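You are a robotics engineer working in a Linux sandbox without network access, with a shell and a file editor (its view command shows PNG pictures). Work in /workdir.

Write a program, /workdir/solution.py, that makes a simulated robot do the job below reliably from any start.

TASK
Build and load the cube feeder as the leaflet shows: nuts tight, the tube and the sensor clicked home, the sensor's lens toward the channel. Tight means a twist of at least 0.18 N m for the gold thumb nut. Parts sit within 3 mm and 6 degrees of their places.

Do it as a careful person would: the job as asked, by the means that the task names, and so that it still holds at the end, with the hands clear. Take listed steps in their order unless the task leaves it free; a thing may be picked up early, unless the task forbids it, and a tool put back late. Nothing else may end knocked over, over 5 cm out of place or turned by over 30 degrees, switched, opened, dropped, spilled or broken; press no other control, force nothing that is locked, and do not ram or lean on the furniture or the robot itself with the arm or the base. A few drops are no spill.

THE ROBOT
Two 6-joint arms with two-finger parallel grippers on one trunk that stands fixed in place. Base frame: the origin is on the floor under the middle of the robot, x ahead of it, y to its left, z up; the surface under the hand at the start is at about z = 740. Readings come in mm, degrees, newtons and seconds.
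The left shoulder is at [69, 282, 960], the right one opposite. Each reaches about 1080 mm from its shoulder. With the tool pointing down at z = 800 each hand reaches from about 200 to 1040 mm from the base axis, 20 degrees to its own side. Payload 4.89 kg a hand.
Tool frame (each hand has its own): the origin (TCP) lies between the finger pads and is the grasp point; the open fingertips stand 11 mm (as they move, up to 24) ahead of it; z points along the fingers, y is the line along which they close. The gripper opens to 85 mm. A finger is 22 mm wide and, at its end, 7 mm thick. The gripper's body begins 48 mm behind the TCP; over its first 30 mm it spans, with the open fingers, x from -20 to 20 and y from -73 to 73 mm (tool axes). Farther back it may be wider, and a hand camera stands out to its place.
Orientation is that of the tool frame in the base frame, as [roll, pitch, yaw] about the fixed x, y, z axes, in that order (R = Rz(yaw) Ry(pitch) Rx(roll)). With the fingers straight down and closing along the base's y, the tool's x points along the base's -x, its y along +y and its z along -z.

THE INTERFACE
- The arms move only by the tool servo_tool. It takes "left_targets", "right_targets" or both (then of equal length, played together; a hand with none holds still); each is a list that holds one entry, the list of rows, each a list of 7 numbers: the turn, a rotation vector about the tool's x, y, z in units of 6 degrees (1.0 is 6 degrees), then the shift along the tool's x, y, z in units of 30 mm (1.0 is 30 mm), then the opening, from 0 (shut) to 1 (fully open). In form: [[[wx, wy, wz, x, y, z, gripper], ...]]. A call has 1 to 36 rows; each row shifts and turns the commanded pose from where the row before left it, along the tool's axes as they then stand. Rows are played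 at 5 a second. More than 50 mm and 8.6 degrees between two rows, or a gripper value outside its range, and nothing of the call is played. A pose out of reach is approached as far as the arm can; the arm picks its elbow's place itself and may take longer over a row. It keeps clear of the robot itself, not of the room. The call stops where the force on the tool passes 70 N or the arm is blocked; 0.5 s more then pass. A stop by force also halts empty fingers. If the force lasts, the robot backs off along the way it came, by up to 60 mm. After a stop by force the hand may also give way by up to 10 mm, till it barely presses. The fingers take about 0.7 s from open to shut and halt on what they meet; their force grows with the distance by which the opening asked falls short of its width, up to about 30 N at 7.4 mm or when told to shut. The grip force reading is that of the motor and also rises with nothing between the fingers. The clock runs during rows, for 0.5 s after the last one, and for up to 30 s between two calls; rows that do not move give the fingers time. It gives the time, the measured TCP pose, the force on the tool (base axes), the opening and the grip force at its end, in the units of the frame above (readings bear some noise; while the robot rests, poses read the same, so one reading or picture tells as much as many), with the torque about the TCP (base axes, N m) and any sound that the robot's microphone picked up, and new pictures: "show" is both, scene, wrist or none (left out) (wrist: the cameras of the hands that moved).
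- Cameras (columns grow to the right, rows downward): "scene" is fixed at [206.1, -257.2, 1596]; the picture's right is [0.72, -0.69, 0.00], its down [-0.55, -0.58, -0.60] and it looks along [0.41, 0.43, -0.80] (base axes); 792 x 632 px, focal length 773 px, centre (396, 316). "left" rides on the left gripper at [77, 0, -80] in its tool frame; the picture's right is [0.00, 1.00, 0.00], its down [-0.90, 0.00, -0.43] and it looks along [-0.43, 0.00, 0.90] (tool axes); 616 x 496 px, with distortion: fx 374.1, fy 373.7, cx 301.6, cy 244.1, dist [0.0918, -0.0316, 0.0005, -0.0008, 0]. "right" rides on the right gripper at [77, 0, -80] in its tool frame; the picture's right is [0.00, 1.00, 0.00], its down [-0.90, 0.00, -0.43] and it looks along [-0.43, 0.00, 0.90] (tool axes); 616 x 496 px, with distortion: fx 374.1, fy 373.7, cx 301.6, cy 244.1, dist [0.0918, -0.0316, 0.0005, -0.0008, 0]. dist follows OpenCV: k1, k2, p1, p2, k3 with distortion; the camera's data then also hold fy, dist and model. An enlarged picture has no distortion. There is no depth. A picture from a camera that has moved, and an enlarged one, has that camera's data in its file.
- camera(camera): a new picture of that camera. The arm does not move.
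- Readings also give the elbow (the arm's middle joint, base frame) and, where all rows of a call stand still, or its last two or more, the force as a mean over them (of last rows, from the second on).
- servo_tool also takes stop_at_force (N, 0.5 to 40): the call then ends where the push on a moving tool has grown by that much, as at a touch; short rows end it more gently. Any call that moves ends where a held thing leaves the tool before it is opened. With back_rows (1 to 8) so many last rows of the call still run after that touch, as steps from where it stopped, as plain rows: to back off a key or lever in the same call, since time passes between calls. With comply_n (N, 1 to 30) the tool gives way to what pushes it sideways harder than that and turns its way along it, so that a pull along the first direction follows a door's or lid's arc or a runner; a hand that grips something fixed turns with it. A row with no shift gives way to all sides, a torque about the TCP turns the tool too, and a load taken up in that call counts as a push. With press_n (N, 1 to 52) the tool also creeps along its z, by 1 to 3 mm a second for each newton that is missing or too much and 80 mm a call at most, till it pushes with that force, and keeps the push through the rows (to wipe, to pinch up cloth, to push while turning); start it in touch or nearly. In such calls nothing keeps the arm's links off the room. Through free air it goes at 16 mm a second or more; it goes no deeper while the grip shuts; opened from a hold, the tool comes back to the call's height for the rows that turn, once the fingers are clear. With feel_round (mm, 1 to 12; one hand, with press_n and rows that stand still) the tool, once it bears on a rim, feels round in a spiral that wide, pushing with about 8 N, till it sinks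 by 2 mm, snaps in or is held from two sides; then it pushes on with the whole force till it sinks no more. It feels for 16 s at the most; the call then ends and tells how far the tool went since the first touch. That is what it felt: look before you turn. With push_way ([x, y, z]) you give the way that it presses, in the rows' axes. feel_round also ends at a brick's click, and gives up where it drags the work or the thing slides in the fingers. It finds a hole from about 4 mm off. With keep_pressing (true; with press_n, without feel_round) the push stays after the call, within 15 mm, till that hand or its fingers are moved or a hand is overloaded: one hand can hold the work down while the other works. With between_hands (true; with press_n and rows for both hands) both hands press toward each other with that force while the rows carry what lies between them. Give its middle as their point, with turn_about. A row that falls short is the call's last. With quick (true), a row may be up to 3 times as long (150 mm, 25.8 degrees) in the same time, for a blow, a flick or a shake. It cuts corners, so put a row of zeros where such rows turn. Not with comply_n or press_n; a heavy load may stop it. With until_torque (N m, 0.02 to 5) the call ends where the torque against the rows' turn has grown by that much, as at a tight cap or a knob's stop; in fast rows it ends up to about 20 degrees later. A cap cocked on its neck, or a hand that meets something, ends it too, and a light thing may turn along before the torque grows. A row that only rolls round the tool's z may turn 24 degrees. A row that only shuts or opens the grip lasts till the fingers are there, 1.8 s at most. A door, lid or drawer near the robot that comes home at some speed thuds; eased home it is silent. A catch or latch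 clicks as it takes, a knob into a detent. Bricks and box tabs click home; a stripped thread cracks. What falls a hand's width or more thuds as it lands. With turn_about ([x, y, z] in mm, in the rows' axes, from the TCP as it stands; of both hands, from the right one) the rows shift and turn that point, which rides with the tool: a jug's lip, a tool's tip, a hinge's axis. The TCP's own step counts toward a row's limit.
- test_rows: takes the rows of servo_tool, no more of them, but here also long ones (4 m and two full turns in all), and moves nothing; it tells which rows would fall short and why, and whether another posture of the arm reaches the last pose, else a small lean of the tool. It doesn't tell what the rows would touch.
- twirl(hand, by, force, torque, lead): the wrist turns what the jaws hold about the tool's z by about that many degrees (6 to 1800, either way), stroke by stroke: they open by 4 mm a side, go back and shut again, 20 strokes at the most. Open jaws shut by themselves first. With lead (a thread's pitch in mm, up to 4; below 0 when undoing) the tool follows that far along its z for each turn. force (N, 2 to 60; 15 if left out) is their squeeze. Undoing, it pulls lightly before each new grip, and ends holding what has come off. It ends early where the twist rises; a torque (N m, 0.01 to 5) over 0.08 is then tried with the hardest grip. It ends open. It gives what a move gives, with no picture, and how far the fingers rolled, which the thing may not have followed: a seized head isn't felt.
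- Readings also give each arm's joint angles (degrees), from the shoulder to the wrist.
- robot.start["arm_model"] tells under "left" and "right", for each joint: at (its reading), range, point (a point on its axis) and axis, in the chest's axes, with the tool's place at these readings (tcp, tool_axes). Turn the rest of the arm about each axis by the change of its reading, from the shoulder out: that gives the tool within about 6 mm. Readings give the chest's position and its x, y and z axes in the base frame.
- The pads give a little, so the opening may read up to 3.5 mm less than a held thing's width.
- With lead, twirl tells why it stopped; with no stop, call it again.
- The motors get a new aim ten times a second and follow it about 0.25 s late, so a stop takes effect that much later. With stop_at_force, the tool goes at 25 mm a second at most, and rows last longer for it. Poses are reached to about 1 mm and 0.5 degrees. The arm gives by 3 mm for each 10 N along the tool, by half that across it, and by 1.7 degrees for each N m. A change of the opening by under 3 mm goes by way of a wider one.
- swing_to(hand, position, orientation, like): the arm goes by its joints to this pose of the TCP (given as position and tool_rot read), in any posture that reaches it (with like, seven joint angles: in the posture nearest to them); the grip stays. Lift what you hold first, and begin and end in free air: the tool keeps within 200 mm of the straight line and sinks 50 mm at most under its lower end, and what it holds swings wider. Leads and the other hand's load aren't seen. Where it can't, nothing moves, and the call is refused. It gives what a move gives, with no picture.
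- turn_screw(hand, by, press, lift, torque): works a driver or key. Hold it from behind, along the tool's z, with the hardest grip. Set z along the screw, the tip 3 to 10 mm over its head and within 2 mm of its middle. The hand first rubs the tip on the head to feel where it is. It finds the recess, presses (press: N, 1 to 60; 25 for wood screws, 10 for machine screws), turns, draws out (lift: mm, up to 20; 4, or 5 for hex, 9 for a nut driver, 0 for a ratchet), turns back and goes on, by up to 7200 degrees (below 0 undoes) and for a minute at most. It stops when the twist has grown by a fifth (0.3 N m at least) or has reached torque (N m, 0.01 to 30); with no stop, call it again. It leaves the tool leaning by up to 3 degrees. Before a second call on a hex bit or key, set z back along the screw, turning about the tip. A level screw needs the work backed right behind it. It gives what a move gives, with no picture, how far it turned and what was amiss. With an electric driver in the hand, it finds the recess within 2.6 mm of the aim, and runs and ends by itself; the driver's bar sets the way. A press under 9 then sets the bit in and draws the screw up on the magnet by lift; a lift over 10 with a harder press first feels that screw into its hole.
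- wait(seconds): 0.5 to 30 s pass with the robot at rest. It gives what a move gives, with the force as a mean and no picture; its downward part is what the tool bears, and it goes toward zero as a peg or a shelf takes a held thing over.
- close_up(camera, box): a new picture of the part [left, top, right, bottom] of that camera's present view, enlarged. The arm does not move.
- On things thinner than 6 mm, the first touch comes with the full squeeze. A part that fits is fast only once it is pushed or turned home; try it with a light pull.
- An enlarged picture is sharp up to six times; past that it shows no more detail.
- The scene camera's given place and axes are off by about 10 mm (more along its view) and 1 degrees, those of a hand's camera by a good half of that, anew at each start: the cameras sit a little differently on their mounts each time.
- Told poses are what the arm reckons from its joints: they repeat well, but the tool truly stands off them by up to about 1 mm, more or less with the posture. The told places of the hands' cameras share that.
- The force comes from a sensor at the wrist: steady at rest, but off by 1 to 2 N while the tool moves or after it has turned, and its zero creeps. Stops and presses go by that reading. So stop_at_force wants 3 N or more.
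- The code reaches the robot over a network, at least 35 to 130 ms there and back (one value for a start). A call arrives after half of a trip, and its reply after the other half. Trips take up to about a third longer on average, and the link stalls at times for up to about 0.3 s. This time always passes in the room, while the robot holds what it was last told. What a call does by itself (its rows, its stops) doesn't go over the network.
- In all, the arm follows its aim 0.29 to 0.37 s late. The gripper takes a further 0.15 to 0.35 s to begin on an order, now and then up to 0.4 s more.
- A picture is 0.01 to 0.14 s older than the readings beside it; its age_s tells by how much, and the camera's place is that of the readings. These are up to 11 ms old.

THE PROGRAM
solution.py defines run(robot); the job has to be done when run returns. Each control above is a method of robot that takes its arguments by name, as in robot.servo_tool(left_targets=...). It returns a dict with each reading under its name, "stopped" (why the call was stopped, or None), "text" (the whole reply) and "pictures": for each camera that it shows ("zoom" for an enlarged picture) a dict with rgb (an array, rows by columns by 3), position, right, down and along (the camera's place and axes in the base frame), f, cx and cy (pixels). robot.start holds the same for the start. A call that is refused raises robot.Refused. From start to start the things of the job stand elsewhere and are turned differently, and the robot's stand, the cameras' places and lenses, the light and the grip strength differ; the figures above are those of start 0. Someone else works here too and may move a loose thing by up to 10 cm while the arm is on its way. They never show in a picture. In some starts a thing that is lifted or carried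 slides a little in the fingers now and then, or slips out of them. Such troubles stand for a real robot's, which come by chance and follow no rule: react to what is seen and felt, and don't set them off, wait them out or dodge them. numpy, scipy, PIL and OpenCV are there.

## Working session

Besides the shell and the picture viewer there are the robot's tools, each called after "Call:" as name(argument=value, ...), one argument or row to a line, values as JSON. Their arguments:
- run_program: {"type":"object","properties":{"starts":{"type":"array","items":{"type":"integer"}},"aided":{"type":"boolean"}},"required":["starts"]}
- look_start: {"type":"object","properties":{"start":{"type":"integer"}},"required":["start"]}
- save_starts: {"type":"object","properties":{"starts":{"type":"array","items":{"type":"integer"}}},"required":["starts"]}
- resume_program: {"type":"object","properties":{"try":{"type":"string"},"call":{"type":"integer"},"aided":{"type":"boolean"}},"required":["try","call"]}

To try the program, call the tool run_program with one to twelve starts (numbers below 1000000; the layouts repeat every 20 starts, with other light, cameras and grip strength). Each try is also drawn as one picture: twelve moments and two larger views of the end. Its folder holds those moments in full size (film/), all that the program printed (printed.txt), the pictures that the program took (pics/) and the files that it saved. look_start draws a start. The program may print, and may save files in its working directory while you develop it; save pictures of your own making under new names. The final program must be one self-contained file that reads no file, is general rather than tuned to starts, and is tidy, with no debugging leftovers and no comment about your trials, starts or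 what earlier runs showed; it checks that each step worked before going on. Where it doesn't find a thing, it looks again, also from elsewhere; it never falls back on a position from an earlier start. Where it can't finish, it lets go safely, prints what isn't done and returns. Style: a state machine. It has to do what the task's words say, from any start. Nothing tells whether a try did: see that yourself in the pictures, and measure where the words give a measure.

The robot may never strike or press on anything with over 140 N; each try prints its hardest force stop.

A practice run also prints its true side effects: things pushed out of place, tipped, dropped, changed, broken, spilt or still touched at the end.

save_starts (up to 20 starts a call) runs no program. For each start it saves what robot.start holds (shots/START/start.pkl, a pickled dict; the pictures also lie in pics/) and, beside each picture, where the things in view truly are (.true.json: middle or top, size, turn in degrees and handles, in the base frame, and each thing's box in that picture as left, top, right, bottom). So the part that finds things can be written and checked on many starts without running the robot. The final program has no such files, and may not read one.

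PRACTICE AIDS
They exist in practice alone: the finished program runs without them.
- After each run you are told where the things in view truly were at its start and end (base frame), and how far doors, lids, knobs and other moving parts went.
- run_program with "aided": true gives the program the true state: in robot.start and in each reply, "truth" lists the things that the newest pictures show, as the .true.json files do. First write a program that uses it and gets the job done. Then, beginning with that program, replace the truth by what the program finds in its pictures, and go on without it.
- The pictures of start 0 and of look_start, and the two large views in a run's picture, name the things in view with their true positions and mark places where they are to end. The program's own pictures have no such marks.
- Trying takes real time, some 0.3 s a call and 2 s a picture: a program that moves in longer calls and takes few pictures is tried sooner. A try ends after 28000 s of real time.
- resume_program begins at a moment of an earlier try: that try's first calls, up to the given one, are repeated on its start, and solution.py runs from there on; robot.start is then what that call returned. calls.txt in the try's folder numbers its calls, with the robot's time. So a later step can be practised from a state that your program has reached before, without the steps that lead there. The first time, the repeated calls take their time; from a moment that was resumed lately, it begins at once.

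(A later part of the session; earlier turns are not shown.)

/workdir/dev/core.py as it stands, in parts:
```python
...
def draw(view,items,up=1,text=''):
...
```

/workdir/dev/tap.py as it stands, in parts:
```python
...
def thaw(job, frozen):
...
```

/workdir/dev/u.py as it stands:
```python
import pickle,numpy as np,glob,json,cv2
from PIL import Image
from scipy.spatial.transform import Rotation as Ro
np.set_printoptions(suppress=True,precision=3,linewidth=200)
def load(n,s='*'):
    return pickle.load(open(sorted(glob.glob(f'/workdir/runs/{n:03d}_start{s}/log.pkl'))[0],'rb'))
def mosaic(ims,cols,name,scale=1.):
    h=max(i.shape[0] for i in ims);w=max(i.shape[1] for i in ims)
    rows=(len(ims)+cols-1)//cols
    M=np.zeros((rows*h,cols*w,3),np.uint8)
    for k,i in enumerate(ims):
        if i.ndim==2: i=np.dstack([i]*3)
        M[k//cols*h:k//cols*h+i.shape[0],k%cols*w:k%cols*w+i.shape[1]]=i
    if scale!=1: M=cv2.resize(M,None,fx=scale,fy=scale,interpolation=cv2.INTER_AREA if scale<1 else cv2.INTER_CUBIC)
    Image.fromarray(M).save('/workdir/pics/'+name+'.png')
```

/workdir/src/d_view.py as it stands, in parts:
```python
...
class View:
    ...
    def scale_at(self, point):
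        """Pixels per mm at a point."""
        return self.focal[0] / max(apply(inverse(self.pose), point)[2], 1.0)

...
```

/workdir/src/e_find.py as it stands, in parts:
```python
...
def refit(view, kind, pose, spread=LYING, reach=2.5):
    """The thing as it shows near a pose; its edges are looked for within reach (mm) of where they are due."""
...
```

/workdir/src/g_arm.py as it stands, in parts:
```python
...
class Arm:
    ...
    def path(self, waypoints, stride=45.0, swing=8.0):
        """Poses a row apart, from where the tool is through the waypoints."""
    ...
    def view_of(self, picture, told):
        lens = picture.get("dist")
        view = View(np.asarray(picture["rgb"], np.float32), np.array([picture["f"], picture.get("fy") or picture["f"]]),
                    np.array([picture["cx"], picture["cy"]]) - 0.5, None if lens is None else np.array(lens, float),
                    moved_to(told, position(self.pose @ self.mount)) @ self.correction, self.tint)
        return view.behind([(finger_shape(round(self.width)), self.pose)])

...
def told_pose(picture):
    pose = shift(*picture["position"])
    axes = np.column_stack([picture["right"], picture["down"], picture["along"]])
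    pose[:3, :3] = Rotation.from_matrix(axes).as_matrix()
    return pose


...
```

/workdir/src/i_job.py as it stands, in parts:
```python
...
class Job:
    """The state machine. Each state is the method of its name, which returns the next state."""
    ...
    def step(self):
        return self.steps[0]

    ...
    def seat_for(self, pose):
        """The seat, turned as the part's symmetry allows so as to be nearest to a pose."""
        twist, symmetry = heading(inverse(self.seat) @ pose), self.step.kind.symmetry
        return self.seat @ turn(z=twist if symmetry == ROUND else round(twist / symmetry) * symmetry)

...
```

Call:
run_program(
  starts=[0],
  aided=true,
)

```text
start 0: the program ran to its end; ended at 752 s after 245 calls; force stops 0; side effects: none; picture: runs/010_start0/film.png
truly, at the start (base frame, mm): blue pusher middle [532.0, 277.0, 765.0], turned -168.0 degrees; orange bridge middle [774.0, 337.0, 751.0], turned 29.0 degrees; purple cube middle [716.0, -4.0, 752.0], turned -70.0 degrees; white cube middle [839.0, 123.0, 752.0], turned 33.0 degrees; pink cube middle [673.0, -59.0, 752.0], turned 73.0 degrees; steel weight middle [470.0, 130.0, 762.0], turned 9.0 degrees; gold thumb nut middle [807.0, 219.0, 747.0], turned -107.0 degrees; gold thumb nut middle [500.0, 17.0, 747.0], turned 39.0 degrees; magazine tube middle [638.0, -249.0, 771.0], turned 133.0 degrees; green sensor middle [679.0, 438.0, 762.0], turned -127.0 degrees; sensor stand middle [665.0, 505.0, 748.0], turned -90.0 degrees
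truly, at the end (base frame, mm): blue pusher middle [695.0, 211.0, 783.0], turned -90.0 degrees; orange bridge middle [694.0, 159.0, 796.0], turned 90.0 degrees; purple cube middle [716.0, -4.0, 752.0], turned -70.0 degrees; white cube middle [839.0, 123.0, 752.0], turned 33.0 degrees; pink cube middle [673.0, -59.0, 752.0], turned 73.0 degrees; steel weight middle [470.0, 130.0, 762.0], turned 9.0 degrees; gold thumb nut middle [751.0, 160.0, 800.0], turned -144.0 degrees; gold thumb nut middle [639.0, 160.0, 800.0], turned 7.0 degrees; magazine tube middle [694.0, 159.0, 824.0], turned 90.0 degrees; green sensor middle [743.0, 85.0, 772.0], turned -90.0 degrees; sensor stand middle [665.0, 505.0, 748.0], turned -90.0 degrees; scrap tray middle [715.0, 700.0, 751.0], turned -93.0 degrees
done 5 real 1026 s
GRASP: the nut is no longer where it was
RELEASE: the move fell short
SEARCH: the tube doesn't show anywhere
not done: tube clicked into the bridge; purple cube in the tube; white cube in the tube; pink cube in the tube; weight on the cubes
```

```bash
cd /workdir; grep -v "^  #" runs/010_start0/trace.txt | cut -c1-130 | awk '/^==/{printf "%s%s ",$2,$3;next}{print}' | head -120; grep -A14 "INSERT.*tube" runs/010_start0/trace.txt | cut -c1-250
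```

```text
FIND_FEEDER@0 leaflet merit 57.1697998046875
CALIBRATE@10    cal feeder [684.2 158.8 783.8] yaw -90.3 lean 0.6 e0.88 c0.67
   cal feeder [682.5 150.4 775.3] yaw -90.5 lean 0.7 e0.92 c0.90
   cal feeder [703.3 146.9 777.1] yaw -90.5 lean 0.6 e0.94 c0.31
   cal feeder [694.1 164.  780. ] yaw -90.3 lean 0.6 e0.49 c0.25
   cal feeder [680.7 159.5 779.5] yaw -90.5 lean 0.7 e0.95 c0.92
   cal feeder [689.  144.9 772. ] yaw -89.9 lean 1.0 e0.53 c0.33
   cal feeder [692.3 143.6 773.5] yaw -90.5 lean 0.6 e0.91 c0.79
   cal feeder [678.9 157.1 773.2] yaw -90.4 lean 0.6 e0.91 c0.90
   calibrated right [ 7.64  0.5  12.46] [-0.57  0.51 -0.28] [695.03 159.92 739.75] -89.89326257917578 0.18272562263599387
   cal feeder [698.9 160.6 777.3] yaw -90.0 lean 0.4 e0.89 c0.67
   cal feeder [698.4 157.1 777.2] yaw -90.0 lean 0.5 e0.94 c0.70
   cal feeder [696.5 160.2 778.7] yaw -89.6 lean 0.6 e0.91 c0.96
   cal feeder [694.4 160.7 778.5] yaw -89.7 lean 0.4 e0.92 c0.91
   cal feeder [693.9 158.6 778.7] yaw -89.6 lean 0.4 e0.94 c0.43
   cal feeder [696.5 163.2 777.1] yaw -89.9 lean 0.4 e0.89 c0.69
   calibrated left [ 0.59 -5.75  3.66] [-0.3  -0.43 -0.03] [695.31 159.38 740.79] -89.98044603463805 0.1599485393905855
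SURVEY@39    seen pusher [532.5 276.7 765.5] yaw -168.4 lean 0.0 e0.98 c0.94 1.0
   seen sensor [678.4 438.6 762.8] yaw -127.8 lean 0.0 e0.64 c0.88 1.0
   seen bridge [774.8 337.6 751.8] yaw 28.7 lean 0.0 e0.87 c0.97 1.0
   seen nut [500.8  17.3 748.3] yaw 16.6 lean 0.0 e0.97 c0.96 1.0
   seen nut [808.  219.  748.3] yaw -4.7 lean 0.0 e0.99 c0.96 1.0
   seen sensor stand [665.8 506.  749.3] yaw 90.1 lean 0.0 e0.79 c0.88 1.0
   seen purple cube [716.9  -3.9 753.3] yaw 20.8 lean 0.0 e0.98 c0.96 1.0
   seen pink cube [673.5 -58.3 753.3] yaw 73.0 lean 0.0 e0.93 c0.96 1.0
   seen weight [470.8 130.  763. ] yaw 9.7 lean 0.0 e0.64 c0.90 1.0
   seen white cube [839.1 122.6 753.3] yaw 33.1 lean 0.0 e0.94 c0.98 1.0
   seen tube [ 638.2 -247.9  771.8] yaw 43.5 lean 0.0 e0.96 c0.94 1.0
leaflet merit 75.08926391601562
NEXT_STEP@59 SEARCH@59 PLAN@59    plan left pitch 0 twist 120 120 opening 42 cost 1.3066204449528 True
APPROACH@59    forget pusher 0.0
   seen pusher [572.7 245.7 765.5] yaw -165.4 lean 0.0 e0.79 c0.96 1.0
SEARCH@63 PLAN@63    plan left pitch 0 twist 120 120 opening 42 cost 1.2740601131835565 True
APPROACH@63 GRASP@65    track pusher [573.  245.5 765.5] yaw -165.1 lean 0.0 e0.85 c0.95 [ 0.34 -0.19  0.  ]
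   track pusher [572.8 245.1 765.5] yaw -165.5 lean 0.0 e0.77 c0.97 [-0.23 -0.34  0.  ]
   held pusher [572.9 245.3 765. ] yaw -164.8 lean 1.4 e0.89 c0.99 [-0.57 -0.52  0.5 ] [ 0.1 -1.4 -0.7]
CARRY@72    held pusher [572.8 245.1 789.7] yaw -164.8 lean 1.0 e0.81 c0.98 [-0.01 -0.11  0.16] [0.  0.4 0. ]
ALIGN@74    held pusher [695.9 211.4 820.8] yaw -88.8 lean 0.4 e0.87 c0.97 [-0.66 -0.15  3.36] [ 0.  -0.1 -1.4]
   base feeder [695.4 159.5 772.8] yaw -90.0 lean 0.0 e0.93 c0.60 [0.07 0.07 0.12]
   settle [ 0.67 -0.16 -0.07] 0.23
   settle [-0.03  0.54 -0.27] 0.23
   settle [-0.93 -0.36  0.43] 0.28
   settle [ 0.57 -0.36  0.43] 0.23
INSERT@80    height -0.56 [ 0.29  0.48 -0.56]
RELEASE@81 VERIFY@83    base feeder [695.6 159.3 772.7] yaw -90.0 lean 0.0 e0.90 c0.90 [ 0.2  -0.16 -0.13]
   verify pusher [695.7 210.5 783.1] yaw -90.4 lean 0.3 e0.88 c0.98 [ 0.22  0.22 -0.39] [ 0.2 -0.2 -0.4]
done: pusher in the channel
NEXT_STEP@85 SEARCH@85 PLAN@85    plan left pitch 0 twist 90 90 opening 46 cost 0.1745888644521296 True
APPROACH@85 GRASP@87    track sensor [678.4 437.7 762.8] yaw -126.9 lean 0.0 e0.65 c0.88 [ 0.04 -0.88  0.  ]
   track sensor [678.5 437.6 762.8] yaw -127.1 lean 0.0 e0.79 c0.80 [ 0.06 -0.1   0.  ]
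   held sensor [679.2 437.3 761.5] yaw -127.3 lean 2.1 e0.74 c0.85 [ 0.08 -0.22  1.36] [-0.   2.1  0.2]
CARRY@94    held sensor [678.3 437.3 786.4] yaw -127.2 lean 2.0 e0.72 c0.81 [ 0.29  0.03 -0.44] [-0.  -0.1 -0.2]
ALIGN@96    held sensor [743.9  84.6 798.4] yaw -90.1 lean 1.1 e0.80 c0.82 [-0.91 -0.12  0.2 ] [-0. -1.  0.]
   base feeder [695.2 159.2 773. ] yaw -90.0 lean 0.0 e0.83 c0.00 [-0.37 -0.14  0.33]
   settle [-0.16  0.24  0.67] 0.43
INSERT@99    height -0.73 [-0.13  0.65 -0.73]
CLICK@100    click True -1.43
RELEASE@101 VERIFY@103    base feeder [695.2 159.1 773.2] yaw -89.9 lean 0.0 e0.84 c0.00 [ 0.02 -0.05  0.18]
   verify sensor [742.7  84.2 772. ] yaw -89.9 lean 1.0 e0.78 c0.84 [ 0.01  0.21 -1.36] [-1.   0.2  0.1]
done: sensor clicked into its socket
NEXT_STEP@105 SEARCH@105 PLAN@105    plan left pitch 0 twist 270 90 opening 68 cost 0.26081968794238736 True
APPROACH@105 GRASP@107    track bridge [774.6 336.6 751.8] yaw 28.7 lean 0.0 e0.84 c0.99 [-0.19 -1.01  0.  ]
   track bridge [774.2 336.8 751.8] yaw 28.7 lean 0.0 e0.85 c0.97 [-0.38  0.19  0.  ]
   held bridge [774.6 336.7 751.6] yaw 28.8 lean 0.0 e0.86 c0.95 [-0.26 -0.19  0.23] [-0.  -0.  -0.1]
CARRY@114    held bridge [774.6 336.7 776.7] yaw 28.8 lean 0.0 e0.89 c0.97 [-0.03 -0.05  0.08] [ 0. -0.  0.]
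ALIGN@116    held bridge [694.9 159.1 831.4] yaw 90.0 lean 0.1 e0.91 c0.97 [-0.1   0.13  0.  ] [-0.1  0.1 -0.1]
   base feeder [695.1 159.5 773. ] yaw -90.0 lean 0.0 e0.93 c0.85 [-0.13  0.36 -0.2 ]
   settle [-0.53  0.46  0.18] 0.11
   settle [ 0.27 -0.44  0.08] 0.11
   settle [ 0.27 -0.44  0.08] 0.11
   settle [ 0.17  1.06 -0.32] 0.42
INSERT@122    height -0.62 [ 1.15  0.08 -0.62]
RELEASE@123 VERIFY@125    base feeder [695.4 159.4 773.1] yaw -90.0 lean 0.0 e0.90 c0.84 [ 0.27 -0.05  0.14]
   verify bridge [695.  158.3 796.6] yaw 90.0 lean 0.2 e0.84 c0.99 [-1.09  0.36 -0.61] [ 0.  -0.2 -0. ]
done: bridge on the studs
NEXT_STEP@127 SEARCH@127 PLAN@127    plan right pitch 0 twist 30 120 opening 50 cost 1.8365954356995797 True
APPROACH@127 GRASP@130    track nut [499.6  16.8 748.3] yaw 3.0 lean 0.0 e0.67 c0.93 [-1.23 -0.45  0.  ]
   track nut [499.1  16.8 748.3] yaw 4.6 lean 0.0 e0.63 c0.94 [-0.44  0.02  0.  ]
   held nut [499.1  16.1 748.6] yaw 5.0 lean 1.0 e0.54 c0.94 [ 0.5   0.37 -0.27] [ 0.   1.  -0.4]
CARRY@137    held nut [499.1  16.1 773. ] yaw 5.3 lean 1.8 e0.58 c0.94 [ 0.08 -0.04  0.09] [ 0.   0.8 -0.4]
ALIGN@139    held nut [639.4 159.6 827.2] yaw 0.9 lean 1.5 e0.64 c0.86 [-0.54 -0.21  0.21] [ 0.  -1.6 -0.5]
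   base feeder [694.4 160.2 772.2] yaw -89.8 lean 0.0 e0.91 c0.00 [-0.96  0.74 -0.89]
   settle [ 0.19 -0.06  0.22] 0.25
INSERT@142    height 6.62 [ 0.21 -0.25  6.62]
TIGHTEN@143    settle [-0.11  0.08  0.09] 0.36
RELEASE@149 VERIFY@150    base feeder [694.6 160.  772.1] yaw -89.9 lean 0.0 e0.95 c0.79 [ 0.22 -0.15 -0.14]
   verify nut [638.3 159.4 801.8] yaw -89.4 lean 0.3 e0.64 c0.82 [ 0.49 -0.31  1.09] [0.3 0.1 0.4]
done: first nut tight
NEXT_STEP@152 SEARCH@152 PLAN@152    plan left pitch 0 twist 0 90 opening 50 cost 2.1723545594378058 True
APPROACH@152 GRASP@155    track nut [807.8 217.9 748.3] yaw 0.5 lean 0.0 e0.32 c0.95 [-0.14 -1.07  0.  ]
GRASP: the nut is no longer where it was
RECOVER@156 SEARCH@157    seen nut [807.8 218.  747.7] yaw 7.5 lean 0.0 e0.94 c0.85 1.0
PLAN@160    plan left pitch 0 twist 0 90 opening 50 cost 2.1817592851423218 True
APPROACH@160 GRASP@162    track nut [807.7 218.1 747.7] yaw 16.6 lean 0.0 e0.93 c0.95 [-0.12  0.11  0.  ]
   track nut [808.2 218.  747.7] yaw 11.8 lean 0.0 e0.57 c0.93 [ 0.49 -0.17  0.  ]
   held nut [807.5 217.8 748.6] yaw 7.3 lean 0.1 e0.94 c0.93 [ 0.73 -0.32 -0.95] [-0.   0.1  4.5]
CARRY@169    held nut [808.4 218.3 772. ] yaw 8.0 lean 0.4 e0.67 c0.92 [-1.19 -0.01  1.39] [-0.   0.3 -0.7]
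ALIGN@171    held nut [750.  160.2 827.1] yaw 0.9 lean 0.1 e0.68 c0.70 [ 0.01  0.08 -0.09] [-0.  -0.1 -0.8]
   base feeder [695.2 159.2 772.9] yaw -90.0 lean 0.0 e0.89 c0.90 [ 0.59 -0.76  0.78]
   settle [ 0.88  0.2  -0.22] 0.12
   settle [-0.12 -0.3   0.88] 0.12
   settle [-0.72  0.1  -0.12] 0.12
   settle [ 0.68  0.1  -0.42] 0.59
INSERT@177    height 5.08 [0.06 0.39 5.08]
TIGHTEN@178    settle [-0.13  0.24  0.69] 0.0
RELEASE@185 VERIFY@186    base feeder [695.3 159.1 773.2] yaw -90.0 lean 0.0 e0.92 c0.87 [ 0.07 -0.09  0.29]
   verify nut [751.  159.2 801.8] yaw -89.7 lean 0.9 e0.62 c0.78 [-0.18 -0.36  0.  ] [-0.3  0.9  0.3]
done: second nut tight
NEXT_STEP@188 SEARCH@188 PLAN@188    plan right pitch 0 twist 0 270 opening 58 cost 0.6628125122881933 True
APPROACH@188 GRASP@191    track tube [ 637.8 -248.4  771.8] yaw 43.8 lean 0.0 e0.88 c0.98 [-0.38 -0.54  0.  ]
   track tube [ 637.7 -248.9  771.8] yaw 44.3 lean 0.0 e0.66 c1.00 [-0.09 -0.49  0.  ]
   held tube [ 637.1 -248.7  770.8] yaw 44.3 lean 0.0 e1.00 c0.95 [ 0.27 -0.    0.97] [-0.  0.  0.]
CARRY@198    held tube [ 637.1 -248.5  795.4] yaw 44.3 lean 0.0 e1.00 c0.95 [-0.03  0.04 -0.03] [ 0. -0.  0.]
ALIGN@200    held tube [694.2 158.4 852.8] yaw 0.3 lean 0.3 e0.99 c0.44 [ 0.01  0.07 -0.21] [ 0.  -0.1 -0.1]
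   base bridge [694.2 159.3 796.1] yaw 90.1 lean 0.0 e0.86 c0.98 [-0.46  1.04 -1.16]
   settle [-0.11  0.53  0.5 ] 0.29
   settle [ 0.09 -0.37 -0.2 ] 0.49
   settle [ 0.39 -0.37  0.3 ] 0.26
   settle [-0.41  0.53 -0.1 ] 0.26
INSERT@206    height 0.2 [-0.18  0.06  0.2 ]
== INSERT @206 tube
  #207 servo r n13 {'stop_at_force': 5.0} t695 p[694.6, 158.9, 852.4] r[179.7, -0.2, 179.6] f[1.0, -0.1, -1.8] tz0.03 w34.4 g29 right joints allow a turn about the tool's z of: [140.0, -200.0] | heard: snap | stopped in row 13 (right hand): the force
   height 0.2 [-0.18  0.06  0.2 ]
== CLICK @207 tube
  #208 servo r n6 {'press_n': 20.0} t697 p[694.6, 158.9, 852.4] r[179.7, -0.2, 179.6] f[-3.0, -3.1, 19.6] tz0.03 w34.4 g30 right joints allow a turn about the tool's z of: [140.0, -200.0]
   click True 0.2
== RELEASE @208 tube
  #209 servo r n1  t698 p[694.6, 158.8, 852.4] r[179.7, -0.2, 179.6] f[0.0, -0.2, 0.2] tz0.01 w46.0 g0 right joints allow a turn about the tool's z of: [140.0, -200.0]
  #210 servo r n6  t700 p[694.8, 158.9, 895.7] r[179.7, -0.2, 179.6] f[0.3, -0.2, -0.4] tz0.00 w46.0 g0 right joints allow a turn about the tool's z of: [140.0, -200.0]
RELEASE: the move fell short
== RECOVER @210 tube
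  #211 servo r n6  t702 p[694.8, 158.9, 950.7] r[179.7, -0.2, 179.6] f[0.1, 0.0, -0.5] tz0.00 w46.0 g0 right joints allow a turn about the tool's z of: [140.0, -200.0]
== SEARCH @211 tube
  #212 servo r n5  t704 p[672.5, 147.7, 998.5] r[179.6, 0.0, -179.9] f[0.3, 0.3, -0.3] tz0.01 w85.2 g0 right joints allow a turn about the tool's z of: [140.0, -200.0]
  #214 servo r n15  t708 p[684.7, 155.6, 998.8] r[-179.8, -4.5, 109.9] f[0.2, -0.1, 1.8] tz0.01 w85.2 g0 right joints allow a turn about the tool's z of: [70.0, -270.0]
```

```bash
cd /workdir/dev; cat > rl.py <<'EOF'
from core import *
exec(open('/workdir/dev/tap.py').read())
class Run:
    def __init__(s,name):
        s.dir=glob.glob(f'/workdir/runs/{name}')[0]; s.L=pickle.load(open(s.dir+'/log.pkl','rb')); s.name=os.path.basename(s.dir)
        s.calls={c[0]:c for c in s.L['calls']}
    def job(s,n):
        """the job as of the last state entered before call n, with the readings before call n"""
        class R: Refused=KeyError
        R.start=dict(s.L['start']); R.start['pictures']={k:{**p,'rgb':np.zeros(p['rgb'],np.uint8)} for k,p in R.start['pictures'].items()}
        j=Job(R); st=[x for x in s.L['states'] if x[0]<n][-1]; thaw(j,st[2]); j.state=st[1]
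        last=[c[3] for c in s.L['calls'] if c[0]<n and 'left_position' in c[3]]
        for a in j.arms.values(): a.reply=last[-1] if last else R.start
        return j
    def picture(s,n):
        k,p=next(iter(s.calls[n][3]['pictures'].items()))
        f=glob.glob(f'{s.dir}/pics/{n:03d}_*.png')[0]
        return {**p,'rgb':np.array(Image.open(f))[...,:3]}
    def view(s,n):
        j=s.job(n); p=s.picture(n); a=j.arms[s.calls[n][2]['camera']]
        return j,a.view_of(p,told_pose(p))
    def pics(s,state=None):
        out=[]
        for n,c in s.calls.items():
            if c[1] in('camera','close_up'):
                st=[x for x in s.L['states'] if x[0]<n][-1]
                if state is None or st[1] in state.split(): out.append(n)
        return out
EOF
cat > t5.py <<'EOF'
from rl import *
r=Run('010*'); ims=[]
for n in (88,91,93,97,105,131,134,136,140,152,75,201):
    j,v=r.view(n); k=j.step.kind
    pose=j.arm.pose@j.held if j.held is not None else j.seat_for(j.part.pose) if j.state=='VERIFY' else j.part.pose
    t=refit(v,k,pose,(2,2,2,2,2,2)); ims.append(draw(v,[t.solid],1,f'{n} {j.state} {t.edges:.2f} {v.scale_at(t.middle):.1f}'))
mosaic(ims,4,'a',.75)
EOF
python t5.py
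```

```text
Traceback (most recent call last):
  File "/workdir/dev/t5.py", line 4, in <module>
    j,v=r.view(n); k=j.step.kind
        ~~~~~~^^^
  File "/workdir/dev/rl.py", line 20, in view
    j=s.job(n); p=s.picture(n); a=j.arms[s.calls[n][2]['camera']]
                  ~~~~~~~~~^^^
  File "/workdir/dev/rl.py", line 17, in picture
    f=glob.glob(f'{s.dir}/pics/{n:03d}_*.png')[0]
      ~~~~~~~~~~~~~~~~~~~~~~~~~~~~~~~~~~~~~~~~^^^
IndexError: list index out of range
```

View /workdir/pics/a.png

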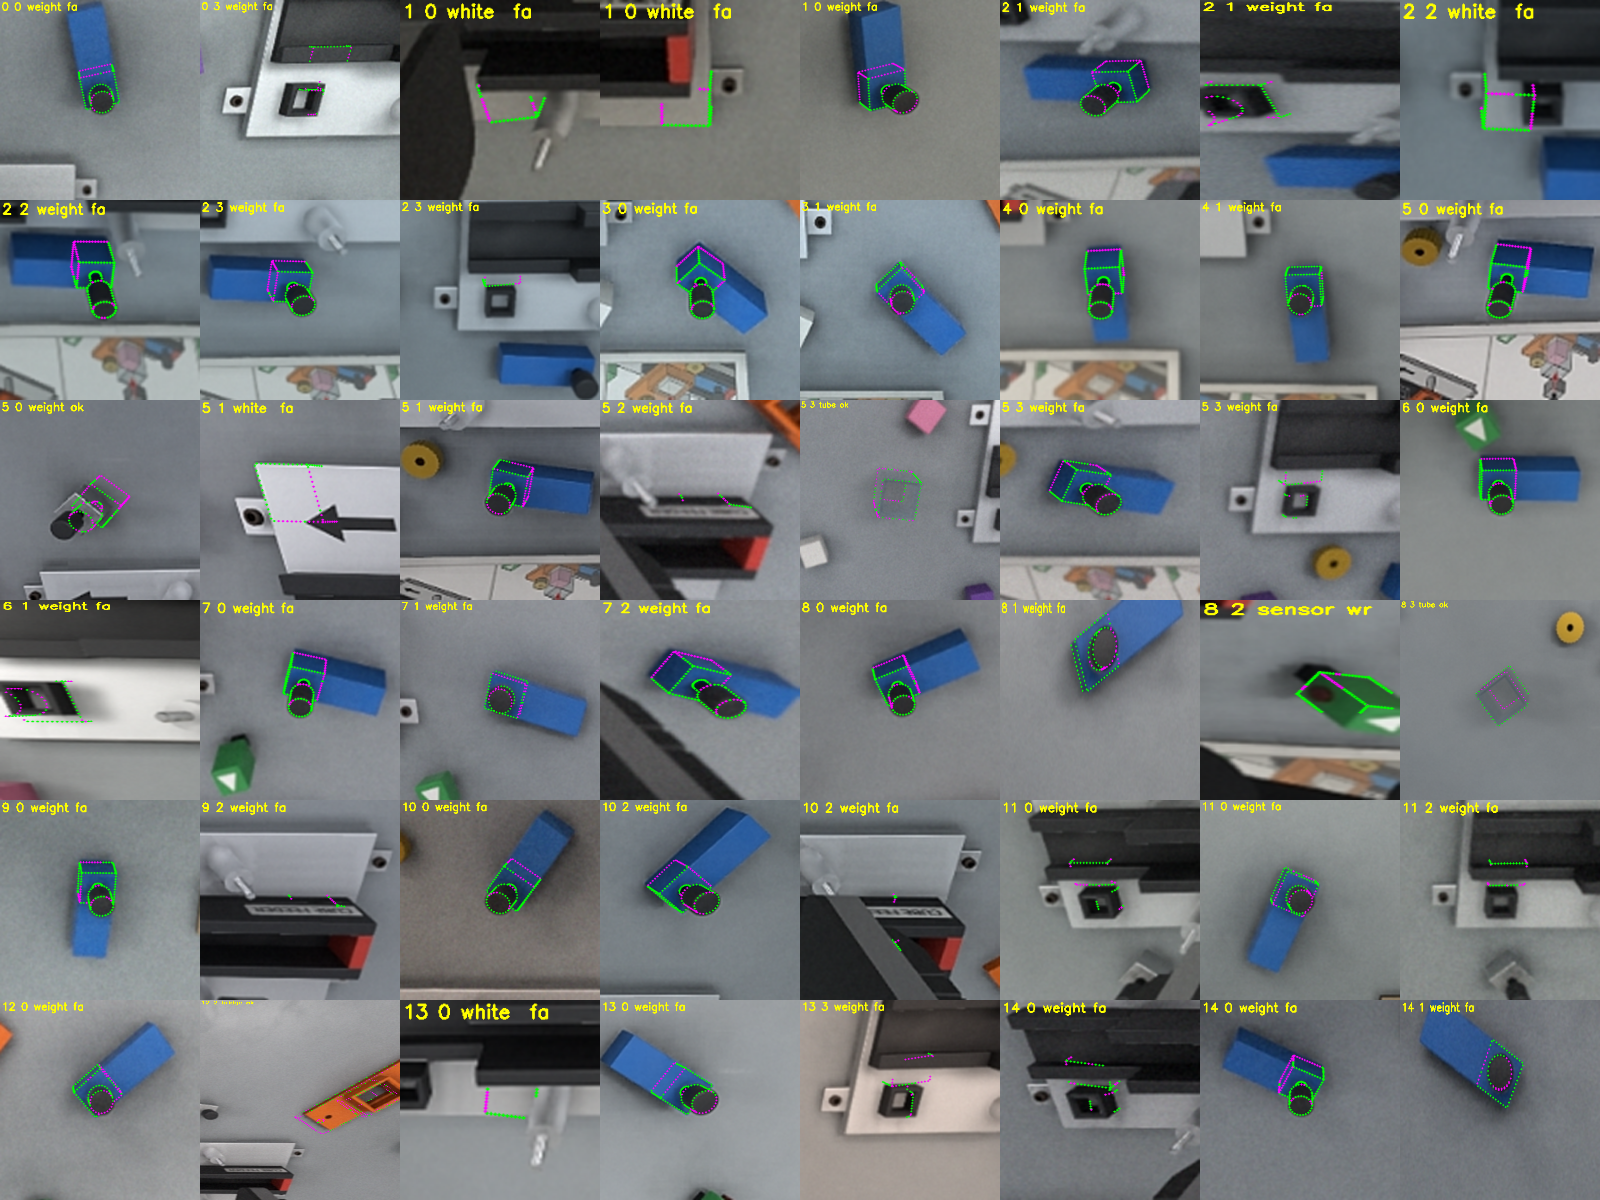

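```bash
cd /workdir && ls && wc -l src/*.py && ls runs | tail -5 && ls runs/010_start0 runs/010_start0/pics | head -120
```

```text
dev
pics
runs
shots
solution.py
src
start0
   87 src/a_geom.py
  149 src/b_shape.py
  144 src/c_parts.py
  206 src/d_view.py
  160 src/e_find.py
   53 src/f_hand.py
  188 src/g_arm.py
  140 src/h_bench.py
  404 src/i_job.py
 1531 total
008_start19
009_start0
009_start2
009_start7
010_start0
runs/010_start0:
calls.txt
film
film.png
log.pkl
pics
printed.txt
solution.py
trace.txt

runs/010_start0/pics:
000_left.json
000_left.png
000_right.json
000_right.png
000_scene.json
000_scene.png
003_left.json
003_left.png
006_left.json
006_left.png
010_right.json
010_right.png
012_right.json
012_right.png
015_zoom.json
015_zoom.png
017_zoom.json
017_zoom.png
020_zoom.json
020_zoom.png
022_zoom.json
022_zoom.png
025_zoom.json
025_zoom.png
027_zoom.json
027_zoom.png
030_zoom.json
030_zoom.png
032_zoom.json
032_zoom.png
036_zoom.json
036_zoom.png
039_zoom.json
039_zoom.png
041_zoom.json
041_zoom.png
044_zoom.json
044_zoom.png
046_zoom.json
046_zoom.png
049_zoom.json
049_zoom.png
051_left.json
051_left.png
052_zoom.json
052_zoom.png
053_zoom.json
053_zoom.png
055_zoom.json
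055_zoom.png
056_zoom.json
056_zoom.png
057_zoom.json
057_zoom.png
058_zoom.json
058_zoom.png
059_zoom.json
059_zoom.png
061_zoom.json
061_zoom.png
062_zoom.json
062_zoom.png
064_left.json
064_left.png
065_zoom.json
065_zoom.png
069_right.json
069_right.png
070_zoom.json
070_zoom.png
073_right.json
073_right.png
077_left.json
077_left.png
078_zoom.json
078_zoom.png
081_left.json
081_left.png
082_zoom.json
082_zoom.png
085_zoom.json
085_zoom.png
088_zoom.json
088_zoom.png
090_zoom.json
090_zoom.png
092_zoom.json
092_zoom.png
093_left.json
093_left.png
103_left.json
103_left.png
104_zoom.json
104_zoom.png
106_left.json
106_left.png
107_zoom.json
107_zoom.png
111_zoom.json
111_zoom.png
113_zoom.json
113_zoom.png
115_zoom.json
115_zoom.png
118_zoom.json
118_zoom.png
119_left.json
119_left.png
126_left.json
```

```bash
cd /workdir && cat src/a_geom.py src/b_shape.py src/c_parts.py
```

```text
import copy
import itertools
from collections import Counter
from dataclasses import dataclass
from enum import Enum, auto
from functools import cached_property, lru_cache

import cv2
import numpy as np
from scipy.optimize import least_squares
from scipy.spatial.transform import Rotation


# ---------------------------------------------------------------- poses
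# Lengths are in mm and angles in degrees; a pose is a 4 x 4 matrix.

def shift(x=0.0, y=0.0, z=0.0):
    pose = np.eye(4)
    pose[:3, 3] = x, y, z
    return pose


def turn(x=0.0, y=0.0, z=0.0):
    """The pose that turns by a rotation vector."""
    pose = np.eye(4)
    pose[:3, :3] = cv2.Rodrigues(np.radians(np.array([x, y, z], float)))[0]
    return pose


def inverse(pose):
    back = np.eye(4)
    back[:3, :3] = pose[:3, :3].T
    back[:3, 3] = -pose[:3, 3] @ pose[:3, :3]
    return back


def apply(pose, points):
    return np.asarray(points, float) @ pose[:3, :3].T + pose[:3, 3]


def position(pose):
    return pose[:3, 3].copy()


def moved_to(pose, point):
    return shift(*(np.asarray(point) - pose[:3, 3])) @ pose


def rotation_vector(pose):
    return Rotation.from_matrix(pose[:3, :3]).as_rotvec(degrees=True)


def angle_between(first, second):
    cosine = (np.sum(first[:3, :3] * second[:3, :3]) - 1) / 2
    return float(np.degrees(np.arccos(np.clip(cosine, -1, 1))))


def distance_between(first, second):
    return float(np.linalg.norm(first[:3, 3] - second[:3, 3]))


def heading(pose):
    return float(np.degrees(np.arctan2(pose[1, 0], pose[0, 0])))


def lean(pose):
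    """The angle between a pose's z axis and the upward vertical."""
    return float(np.degrees(np.arccos(np.clip(pose[2, 2], -1, 1))))


def nudged(pose, change, pivot=(0, 0, 0)):
    """The pose shifted and turned (six numbers, outer axes) about one of its own points."""
    centre = apply(pose, pivot)
    return shift(*(centre + change[:3])) @ turn(*change[3:]) @ shift(*-centre) @ pose


def wrapped(angle):
    return (angle + 180) % 360 - 180


def unit(vectors):
    return vectors / (np.linalg.norm(vectors, axis=-1, keepdims=True) + 1e-12)


POINTING_DOWN = turn(y=180)     # the tool, fingers down, its camera on the robot's side


# ---------------------------------------------------------------- shapes

def rectangle(x0, x1, y0, y1):
    return np.array([[x0, y0], [x1, y0], [x1, y1], [x0, y1]], float)


def square(side, x=0.0, y=0.0):
    return rectangle(x - side / 2, x + side / 2, y - side / 2, y + side / 2)


def circle(diameter, x=0.0, y=0.0):
    angles = np.arange(24) * np.pi / 12
    return np.column_stack([x + diameter / 2 * np.cos(angles), y + diameter / 2 * np.sin(angles)])


@dataclass
class Block:
    """A convex solid: normals @ point <= offsets holds inside it."""
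    corners: np.ndarray
    normals: np.ndarray
    offsets: np.ndarray
    painted: bool


class Shape:
    """A rigid thing as convex blocks and as points along its edges.

    Painted blocks bear the colour by which the thing is found.
    """

    def __init__(self, spacing):
        self.spacing = spacing
        self.blocks = []
        self._edges = []

    def edge(self, start, end, face, other_face, rounding=0.0, smooth=False):
        """An edge between two faces; a smooth one shows only in the outline."""
        count = max(1, int(np.linalg.norm(end - start) / self.spacing + 0.37))
        for share in (np.arange(count) + 0.5) / count:
            self._edges.append([*(start + share * (end - start)), *unit(end - start),
                                *face, *other_face, smooth, rounding])

    @staticmethod
    def _sides(outline):
        runs = np.roll(outline, -1, axis=0) - outline
        return unit(np.column_stack([runs[:, 1], -runs[:, 0], np.zeros(len(runs))]))

    def loop(self, outline, z, facing=1, walls=False, rounding=0.0):
        """A level outline that faces up or down: a mark, a hole's rim or, with walls, a solid's."""
        corners = np.column_stack([outline, np.full(len(outline), z)])
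        level = (0, 0, facing)
        for start, end, side in zip(corners, np.roll(corners, -1, axis=0), self._sides(outline)):
            self.edge(start, end, level, side if walls else level, rounding)
        return self

    def block(self, outline, z0, z1, painted=False):
        """A solid whose edges are not looked for."""
        sides = self._sides(outline)
        corners = np.array([[x, y, z] for z in (z0, z1) for x, y in outline])
        offsets = np.array([*np.sum(sides[:, :2] * outline, axis=1), z1, -z0])
        self.blocks.append(Block(corners, np.vstack([sides, [0, 0, 1], [0, 0, -1]]), offsets, painted))
        return self

    def walls(self, outline, z0, z1, foot=True, rounding=0.0):
        """The edges of an upright solid."""
        sides, smooth = self._sides(outline), len(outline) > 8
        for (x, y), side, before in zip(outline, sides, np.roll(sides, 1, axis=0)):
            self.edge(np.array([x, y, z0]), np.array([x, y, z1]), side, before, 0.0 if smooth else rounding, smooth)
        if foot:
            self.loop(outline, z0, -1, True, rounding)
        return self.loop(outline, z1, 1, True, rounding)

    def prism(self, outline, z0, z1, painted=False, foot=True, rounding=0.0):
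        return self.block(outline, z0, z1, painted).walls(outline, z0, z1, foot, rounding)

    def ring(self, outer, inner, z0, z1, painted=False):
        """A rectangular solid with a rectangular hole through it."""
        (x0, y0), (x1, y1), (u0, v0), (u1, v1) = outer[0], outer[2], inner[0], inner[2]
        for wall in ((x0, x1, y0, v0), (x0, x1, v1, y1), (x0, u0, y0, y1), (u1, x1, y0, y1)):
            self.block(rectangle(*wall), z0, z1, painted)
        return self.walls(outer, z0, z1)

    def join(self, other, pose):
        axes = pose[:3, :3].T
        for block in other.blocks:
            normals = block.normals @ axes
            self.blocks.append(Block(apply(pose, block.corners), normals,
                                     block.offsets + normals @ pose[:3, 3], block.painted))
        if other._edges:
            table = other.table
            self._edges += np.column_stack([apply(pose, table[:, :3]), table[:, 3:6] @ axes, table[:, 6:9] @ axes,
                                            table[:, 9:12] @ axes, table[:, 12:]]).tolist()
        return self

    @cached_property
    def table(self):
        """One row for each edge point: place, direction, two face normals, smoothness, rounding."""
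        return np.array(self._edges, float)

    @cached_property
    def corners(self):
        return np.vstack([block.corners for block in self.blocks])

    @cached_property
    def middle(self):
        return (self.corners.min(axis=0) + self.corners.max(axis=0)) / 2

    @cached_property
    def radius(self):
        return float(np.linalg.norm(self.corners - self.middle, axis=1).max())

    def entries(self, eye, sights, grown=0.0):
        """For each block, at what multiple of each line of sight it is entered (all in the shape's frame)."""
        found = []
        for block in self.blocks:
            rate = sights @ block.normals.T + 1e-12
            crossing = (block.offsets + grown - block.normals @ eye) / rate
            enter = np.where(rate < 0, crossing, 0).max(axis=1, initial=0)
            leave = np.where(rate > 0, crossing, np.inf).min(axis=1)
            found.append(np.where(enter < leave, enter, np.inf))
        return np.array(found)

    def hides(self, points, eye, grown=-0.15):
        return self.entries(eye, points - eye, grown).min(axis=0) < 1

    def seen_from(self, eye):
        """The rows of the edge points that show from a point in the shape's frame."""
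        table = self.table
        sight = eye - table[:, :3]
        first = np.sum(sight * table[:, 6:9], axis=1) > 0
        second = np.sum(sight * table[:, 9:12], axis=1) > 0
        rows = np.flatnonzero(np.where(table[:, 12] > 0, first != second, first | second))
        return rows[~self.hides(table[rows, :3], eye)]

    def rounded(self, rows, eye):
        """Where these edge points appear to be, given that the edges are rounded off."""
        table = self.table[rows]
        first, second, sight = table[:, 6:9], table[:, 9:12], eye - table[:, :3]
        grazed = unit(np.cross(table[:, 3:6], sight))
        grazed *= np.sign(np.sum(grazed * (first + second), axis=1, keepdims=True))
        outline = np.sum(sight * first, axis=1) * np.sum(sight * second, axis=1) < 0
        bulge = np.where(outline[:, None], grazed, unit(first + second))
        return table[:, :3] + table[:, 13:] * (bulge - first - second)

    def gaps(self, points):
        """How far each point (in the shape's frame) is from it, at the least."""
        return np.min([(points @ block.normals.T - block.offsets).max(axis=1) for block in self.blocks], axis=0)


# ---------------------------------------------------------------- the kit
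# A part's origin is the middle of its foot. The feeder's x runs along the channel to the outlet.

def feeder_shape():
    shape = Shape(5).prism(rectangle(-104.3, 104.3, -74.3, 74.3), 0, 10.4, foot=False, rounding=0.9)
    channel = rectangle(-98, 99.7, -23.9, 23.9)
    shape.block(channel, 10.4, 18).loop(channel, 10.4, -1, walls=True)
    shape.prism(rectangle(-98, -88.3, -13.9, 13.9), 18, 44.3, painted=True)
    shape.ring(square(21, 74.85, 47.87), square(12.6, 74.85, 47.87), 10.4, 22)
    arrow = np.array([(42.5, -3), (70, -3), (70, -9), (87.3, 0), (70, 9), (70, 3), (42.5, 3)])
    shape.loop(arrow - (0, 48.1), 10.4)
    for side in (-1, 1):
        wall = sorted((13.9 * side, 23.9 * side))
        shape.prism(rectangle(-98, 29.85, *wall), 18, 44.3, foot=False)
        shape.prism(rectangle(29.85, 99.7, *wall), 18, 25.3, foot=False)
        shape.prism(circle(18, 0, 56 * side), 10.4, 44.9, foot=False)
        shape.prism(circle(6, 0, 56 * side), 44.9, 63.8, foot=False)
        for end in (-1, 1):
            shape.prism(square(18, 113.7 * end, 50 * side), 0, 3.6, foot=False, rounding=0.9)
    return shape


def leaflet_shape():
    """The sheet leans back from the middle of its lower edge, along y; the wall stands behind it."""
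    shape = Shape(8).join(Shape(8).prism(rectangle(-210, 210, 0, 303), -2, 0, painted=True, foot=False), SHEET)
    return shape.block(rectangle(-900, 900, 195, 250), 0, 900)


def pusher_shape():
    shape = Shape(2.5).prism(rectangle(-35, 35, -12.5, 12.5), 0, 24, painted=True, rounding=0.5)
    return shape.prism(circle(9.5, -23), 24, 35).prism(circle(18, -23), 35, 49.5)


def sensor_shape():
    shape = Shape(1.5).prism(square(11.6), 0, 14).prism(rectangle(-11, 11, -12, 12), 14, 44, painted=True, rounding=2)
    triangle = np.array([(0, -8.5), (6.8, 7), (-6.8, 7)])
    shape.loop(triangle, 44.1).block(triangle, 44, 44.1)
    return shape.join(Shape(1.5).block(circle(10), 0, 2), shift(0, -12, 30) @ turn(x=90))


def bridge_shape():
    shape = Shape(3).ring(rectangle(-25, 25, -70, 70), square(27.5), 0, 8, painted=True)
    shape.ring(square(44.2), square(34.6), 8, 22, painted=True).loop(square(38.1), 22)
    return shape.loop(square(27.5), 0).loop(circle(7.75, 0, 56), 8).loop(circle(7.75, 0, -56), 8)


def nut_shape():
    return Shape(2).prism(circle(14), 0, 5, painted=True).prism(circle(25.5), 5, 15, painted=True).loop(circle(6.6), 15)


def tube_shape():
    return Shape(3).ring(square(34.2), square(27.5), 0, 62, painted=True).loop(square(27.5), 0)


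def cube_shape():
    return Shape(2).prism(square(25), 0, 25, painted=True, rounding=0.8)


def weight_shape():
    shape = Shape(2).prism(square(25), 0, 18, rounding=0.8).prism(circle(8), 18, 28, painted=True)
    return shape.prism(circle(16), 28, 44.5, painted=True, rounding=1)


def stand_shape():
    return Shape(3).prism(square(50), 0, 5, painted=True).ring(square(21), square(12.6), 5, 17, painted=True)


SHEET = shift(z=1.5) @ turn(x=61)
UPRIGHT = (np.eye(4),)
UPSIDE_DOWN = (turn(x=180),)
SIDEWAYS = (turn(x=90), turn(x=-90), turn(y=90), turn(y=-90))


@dataclass(frozen=True)
class Handle:
    """Where a part is gripped, and the turns about its z with which the jaws may close on it."""
    point: tuple
    width: float
    turns: tuple


@dataclass(frozen=True, eq=False)
class Kind:
    name: str
    shape: Shape
    colour: str
    symmetry: int               # the turn about its z that leaves it the same
    rests: tuple = UPRIGHT      # the ways it may lie
    handle: Handle = None
    count: int = 1


ROUND = 15
QUARTERS = (0, 90, 180, 270)

FEEDER = Kind("feeder", feeder_shape(), "red", 360)
LEAFLET = Kind("leaflet", leaflet_shape(), "cream", 360)
STAND = Kind("sensor stand", stand_shape(), "tan", 90)
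PUSHER = Kind("pusher", pusher_shape(), "blue", 360, UPRIGHT + SIDEWAYS,
              Handle((-23, 0, 42), 18, tuple(range(90, 271, 30))))
SENSOR = Kind("sensor", sensor_shape(), "green", 360, UPRIGHT + SIDEWAYS + UPSIDE_DOWN,
              Handle((0, 0, 31), 22, (90, 270)))
BRIDGE = Kind("bridge", bridge_shape(), "orange", 180, UPRIGHT, Handle((0, 0, 20), 44.2, QUARTERS))
NUT = Kind("nut", nut_shape(), "gold", ROUND, UPRIGHT + SIDEWAYS[:1] + UPSIDE_DOWN,
           Handle((0, 0, 13.5), 25.5, tuple(range(0, 360, 30))), count=2)
TUBE = Kind("tube", tube_shape(), "glass", 90, UPRIGHT + SIDEWAYS[:1], Handle((0, 0, 44), 34.2, QUARTERS))
CUBES = [Kind(f"{name} cube", cube_shape(), colour, 90, UPRIGHT, Handle((0, 0, 21), 25, QUARTERS))
         for name, colour in (("purple", "purple"), ("white", "cream"), ("pink", "pink"))]
WEIGHT = Kind("weight", weight_shape(), "black", 90, UPRIGHT + SIDEWAYS[:1],
              Handle((0, 0, 36), 16, tuple(range(0, 360, 45))))
LOOSE_KINDS = [PUSHER, SENSOR, BRIDGE, NUT, STAND, TUBE, *CUBES, WEIGHT]


class Joint(Enum):
    LAID = auto()
    CLICKED = auto()
    SCREWED = auto()
    DROPPED = auto()


@dataclass(frozen=True)
class Step:
    """One step of the leaflet. The seat, and the rim that the part passes first, are in the frame of its base."""
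    title: str
    kind: Kind
    joint: Joint
    base: Kind
    seat: tuple
    rim: float


STEPS = [
    Step("pusher in the channel", PUSHER, Joint.LAID, FEEDER, (-51.4, 0, 18), 44.5),
    Step("sensor clicked into its socket", SENSOR, Joint.CLICKED, FEEDER, (74.85, 47.87, 10), 22),
    Step("bridge on the studs", BRIDGE, Joint.LAID, FEEDER, (0, 0, 45), 65),
    Step("first nut tight", NUT, Joint.SCREWED, FEEDER, (0, -56, 53), 65),
    Step("second nut tight", NUT, Joint.SCREWED, FEEDER, (0, 56, 53), 65),
    Step("tube clicked into the bridge", TUBE, Joint.CLICKED, BRIDGE, (0, 0, 8), 22),
    *(Step(f"{cube.name} in the tube", cube, Joint.DROPPED, BRIDGE, (0, 0, 25 * layer - 27), 70)
      for layer, cube in enumerate(CUBES)),
    Step("weight on the cubes", WEIGHT, Joint.LAID, BRIDGE, (0, 0, 48), 70),
]
```

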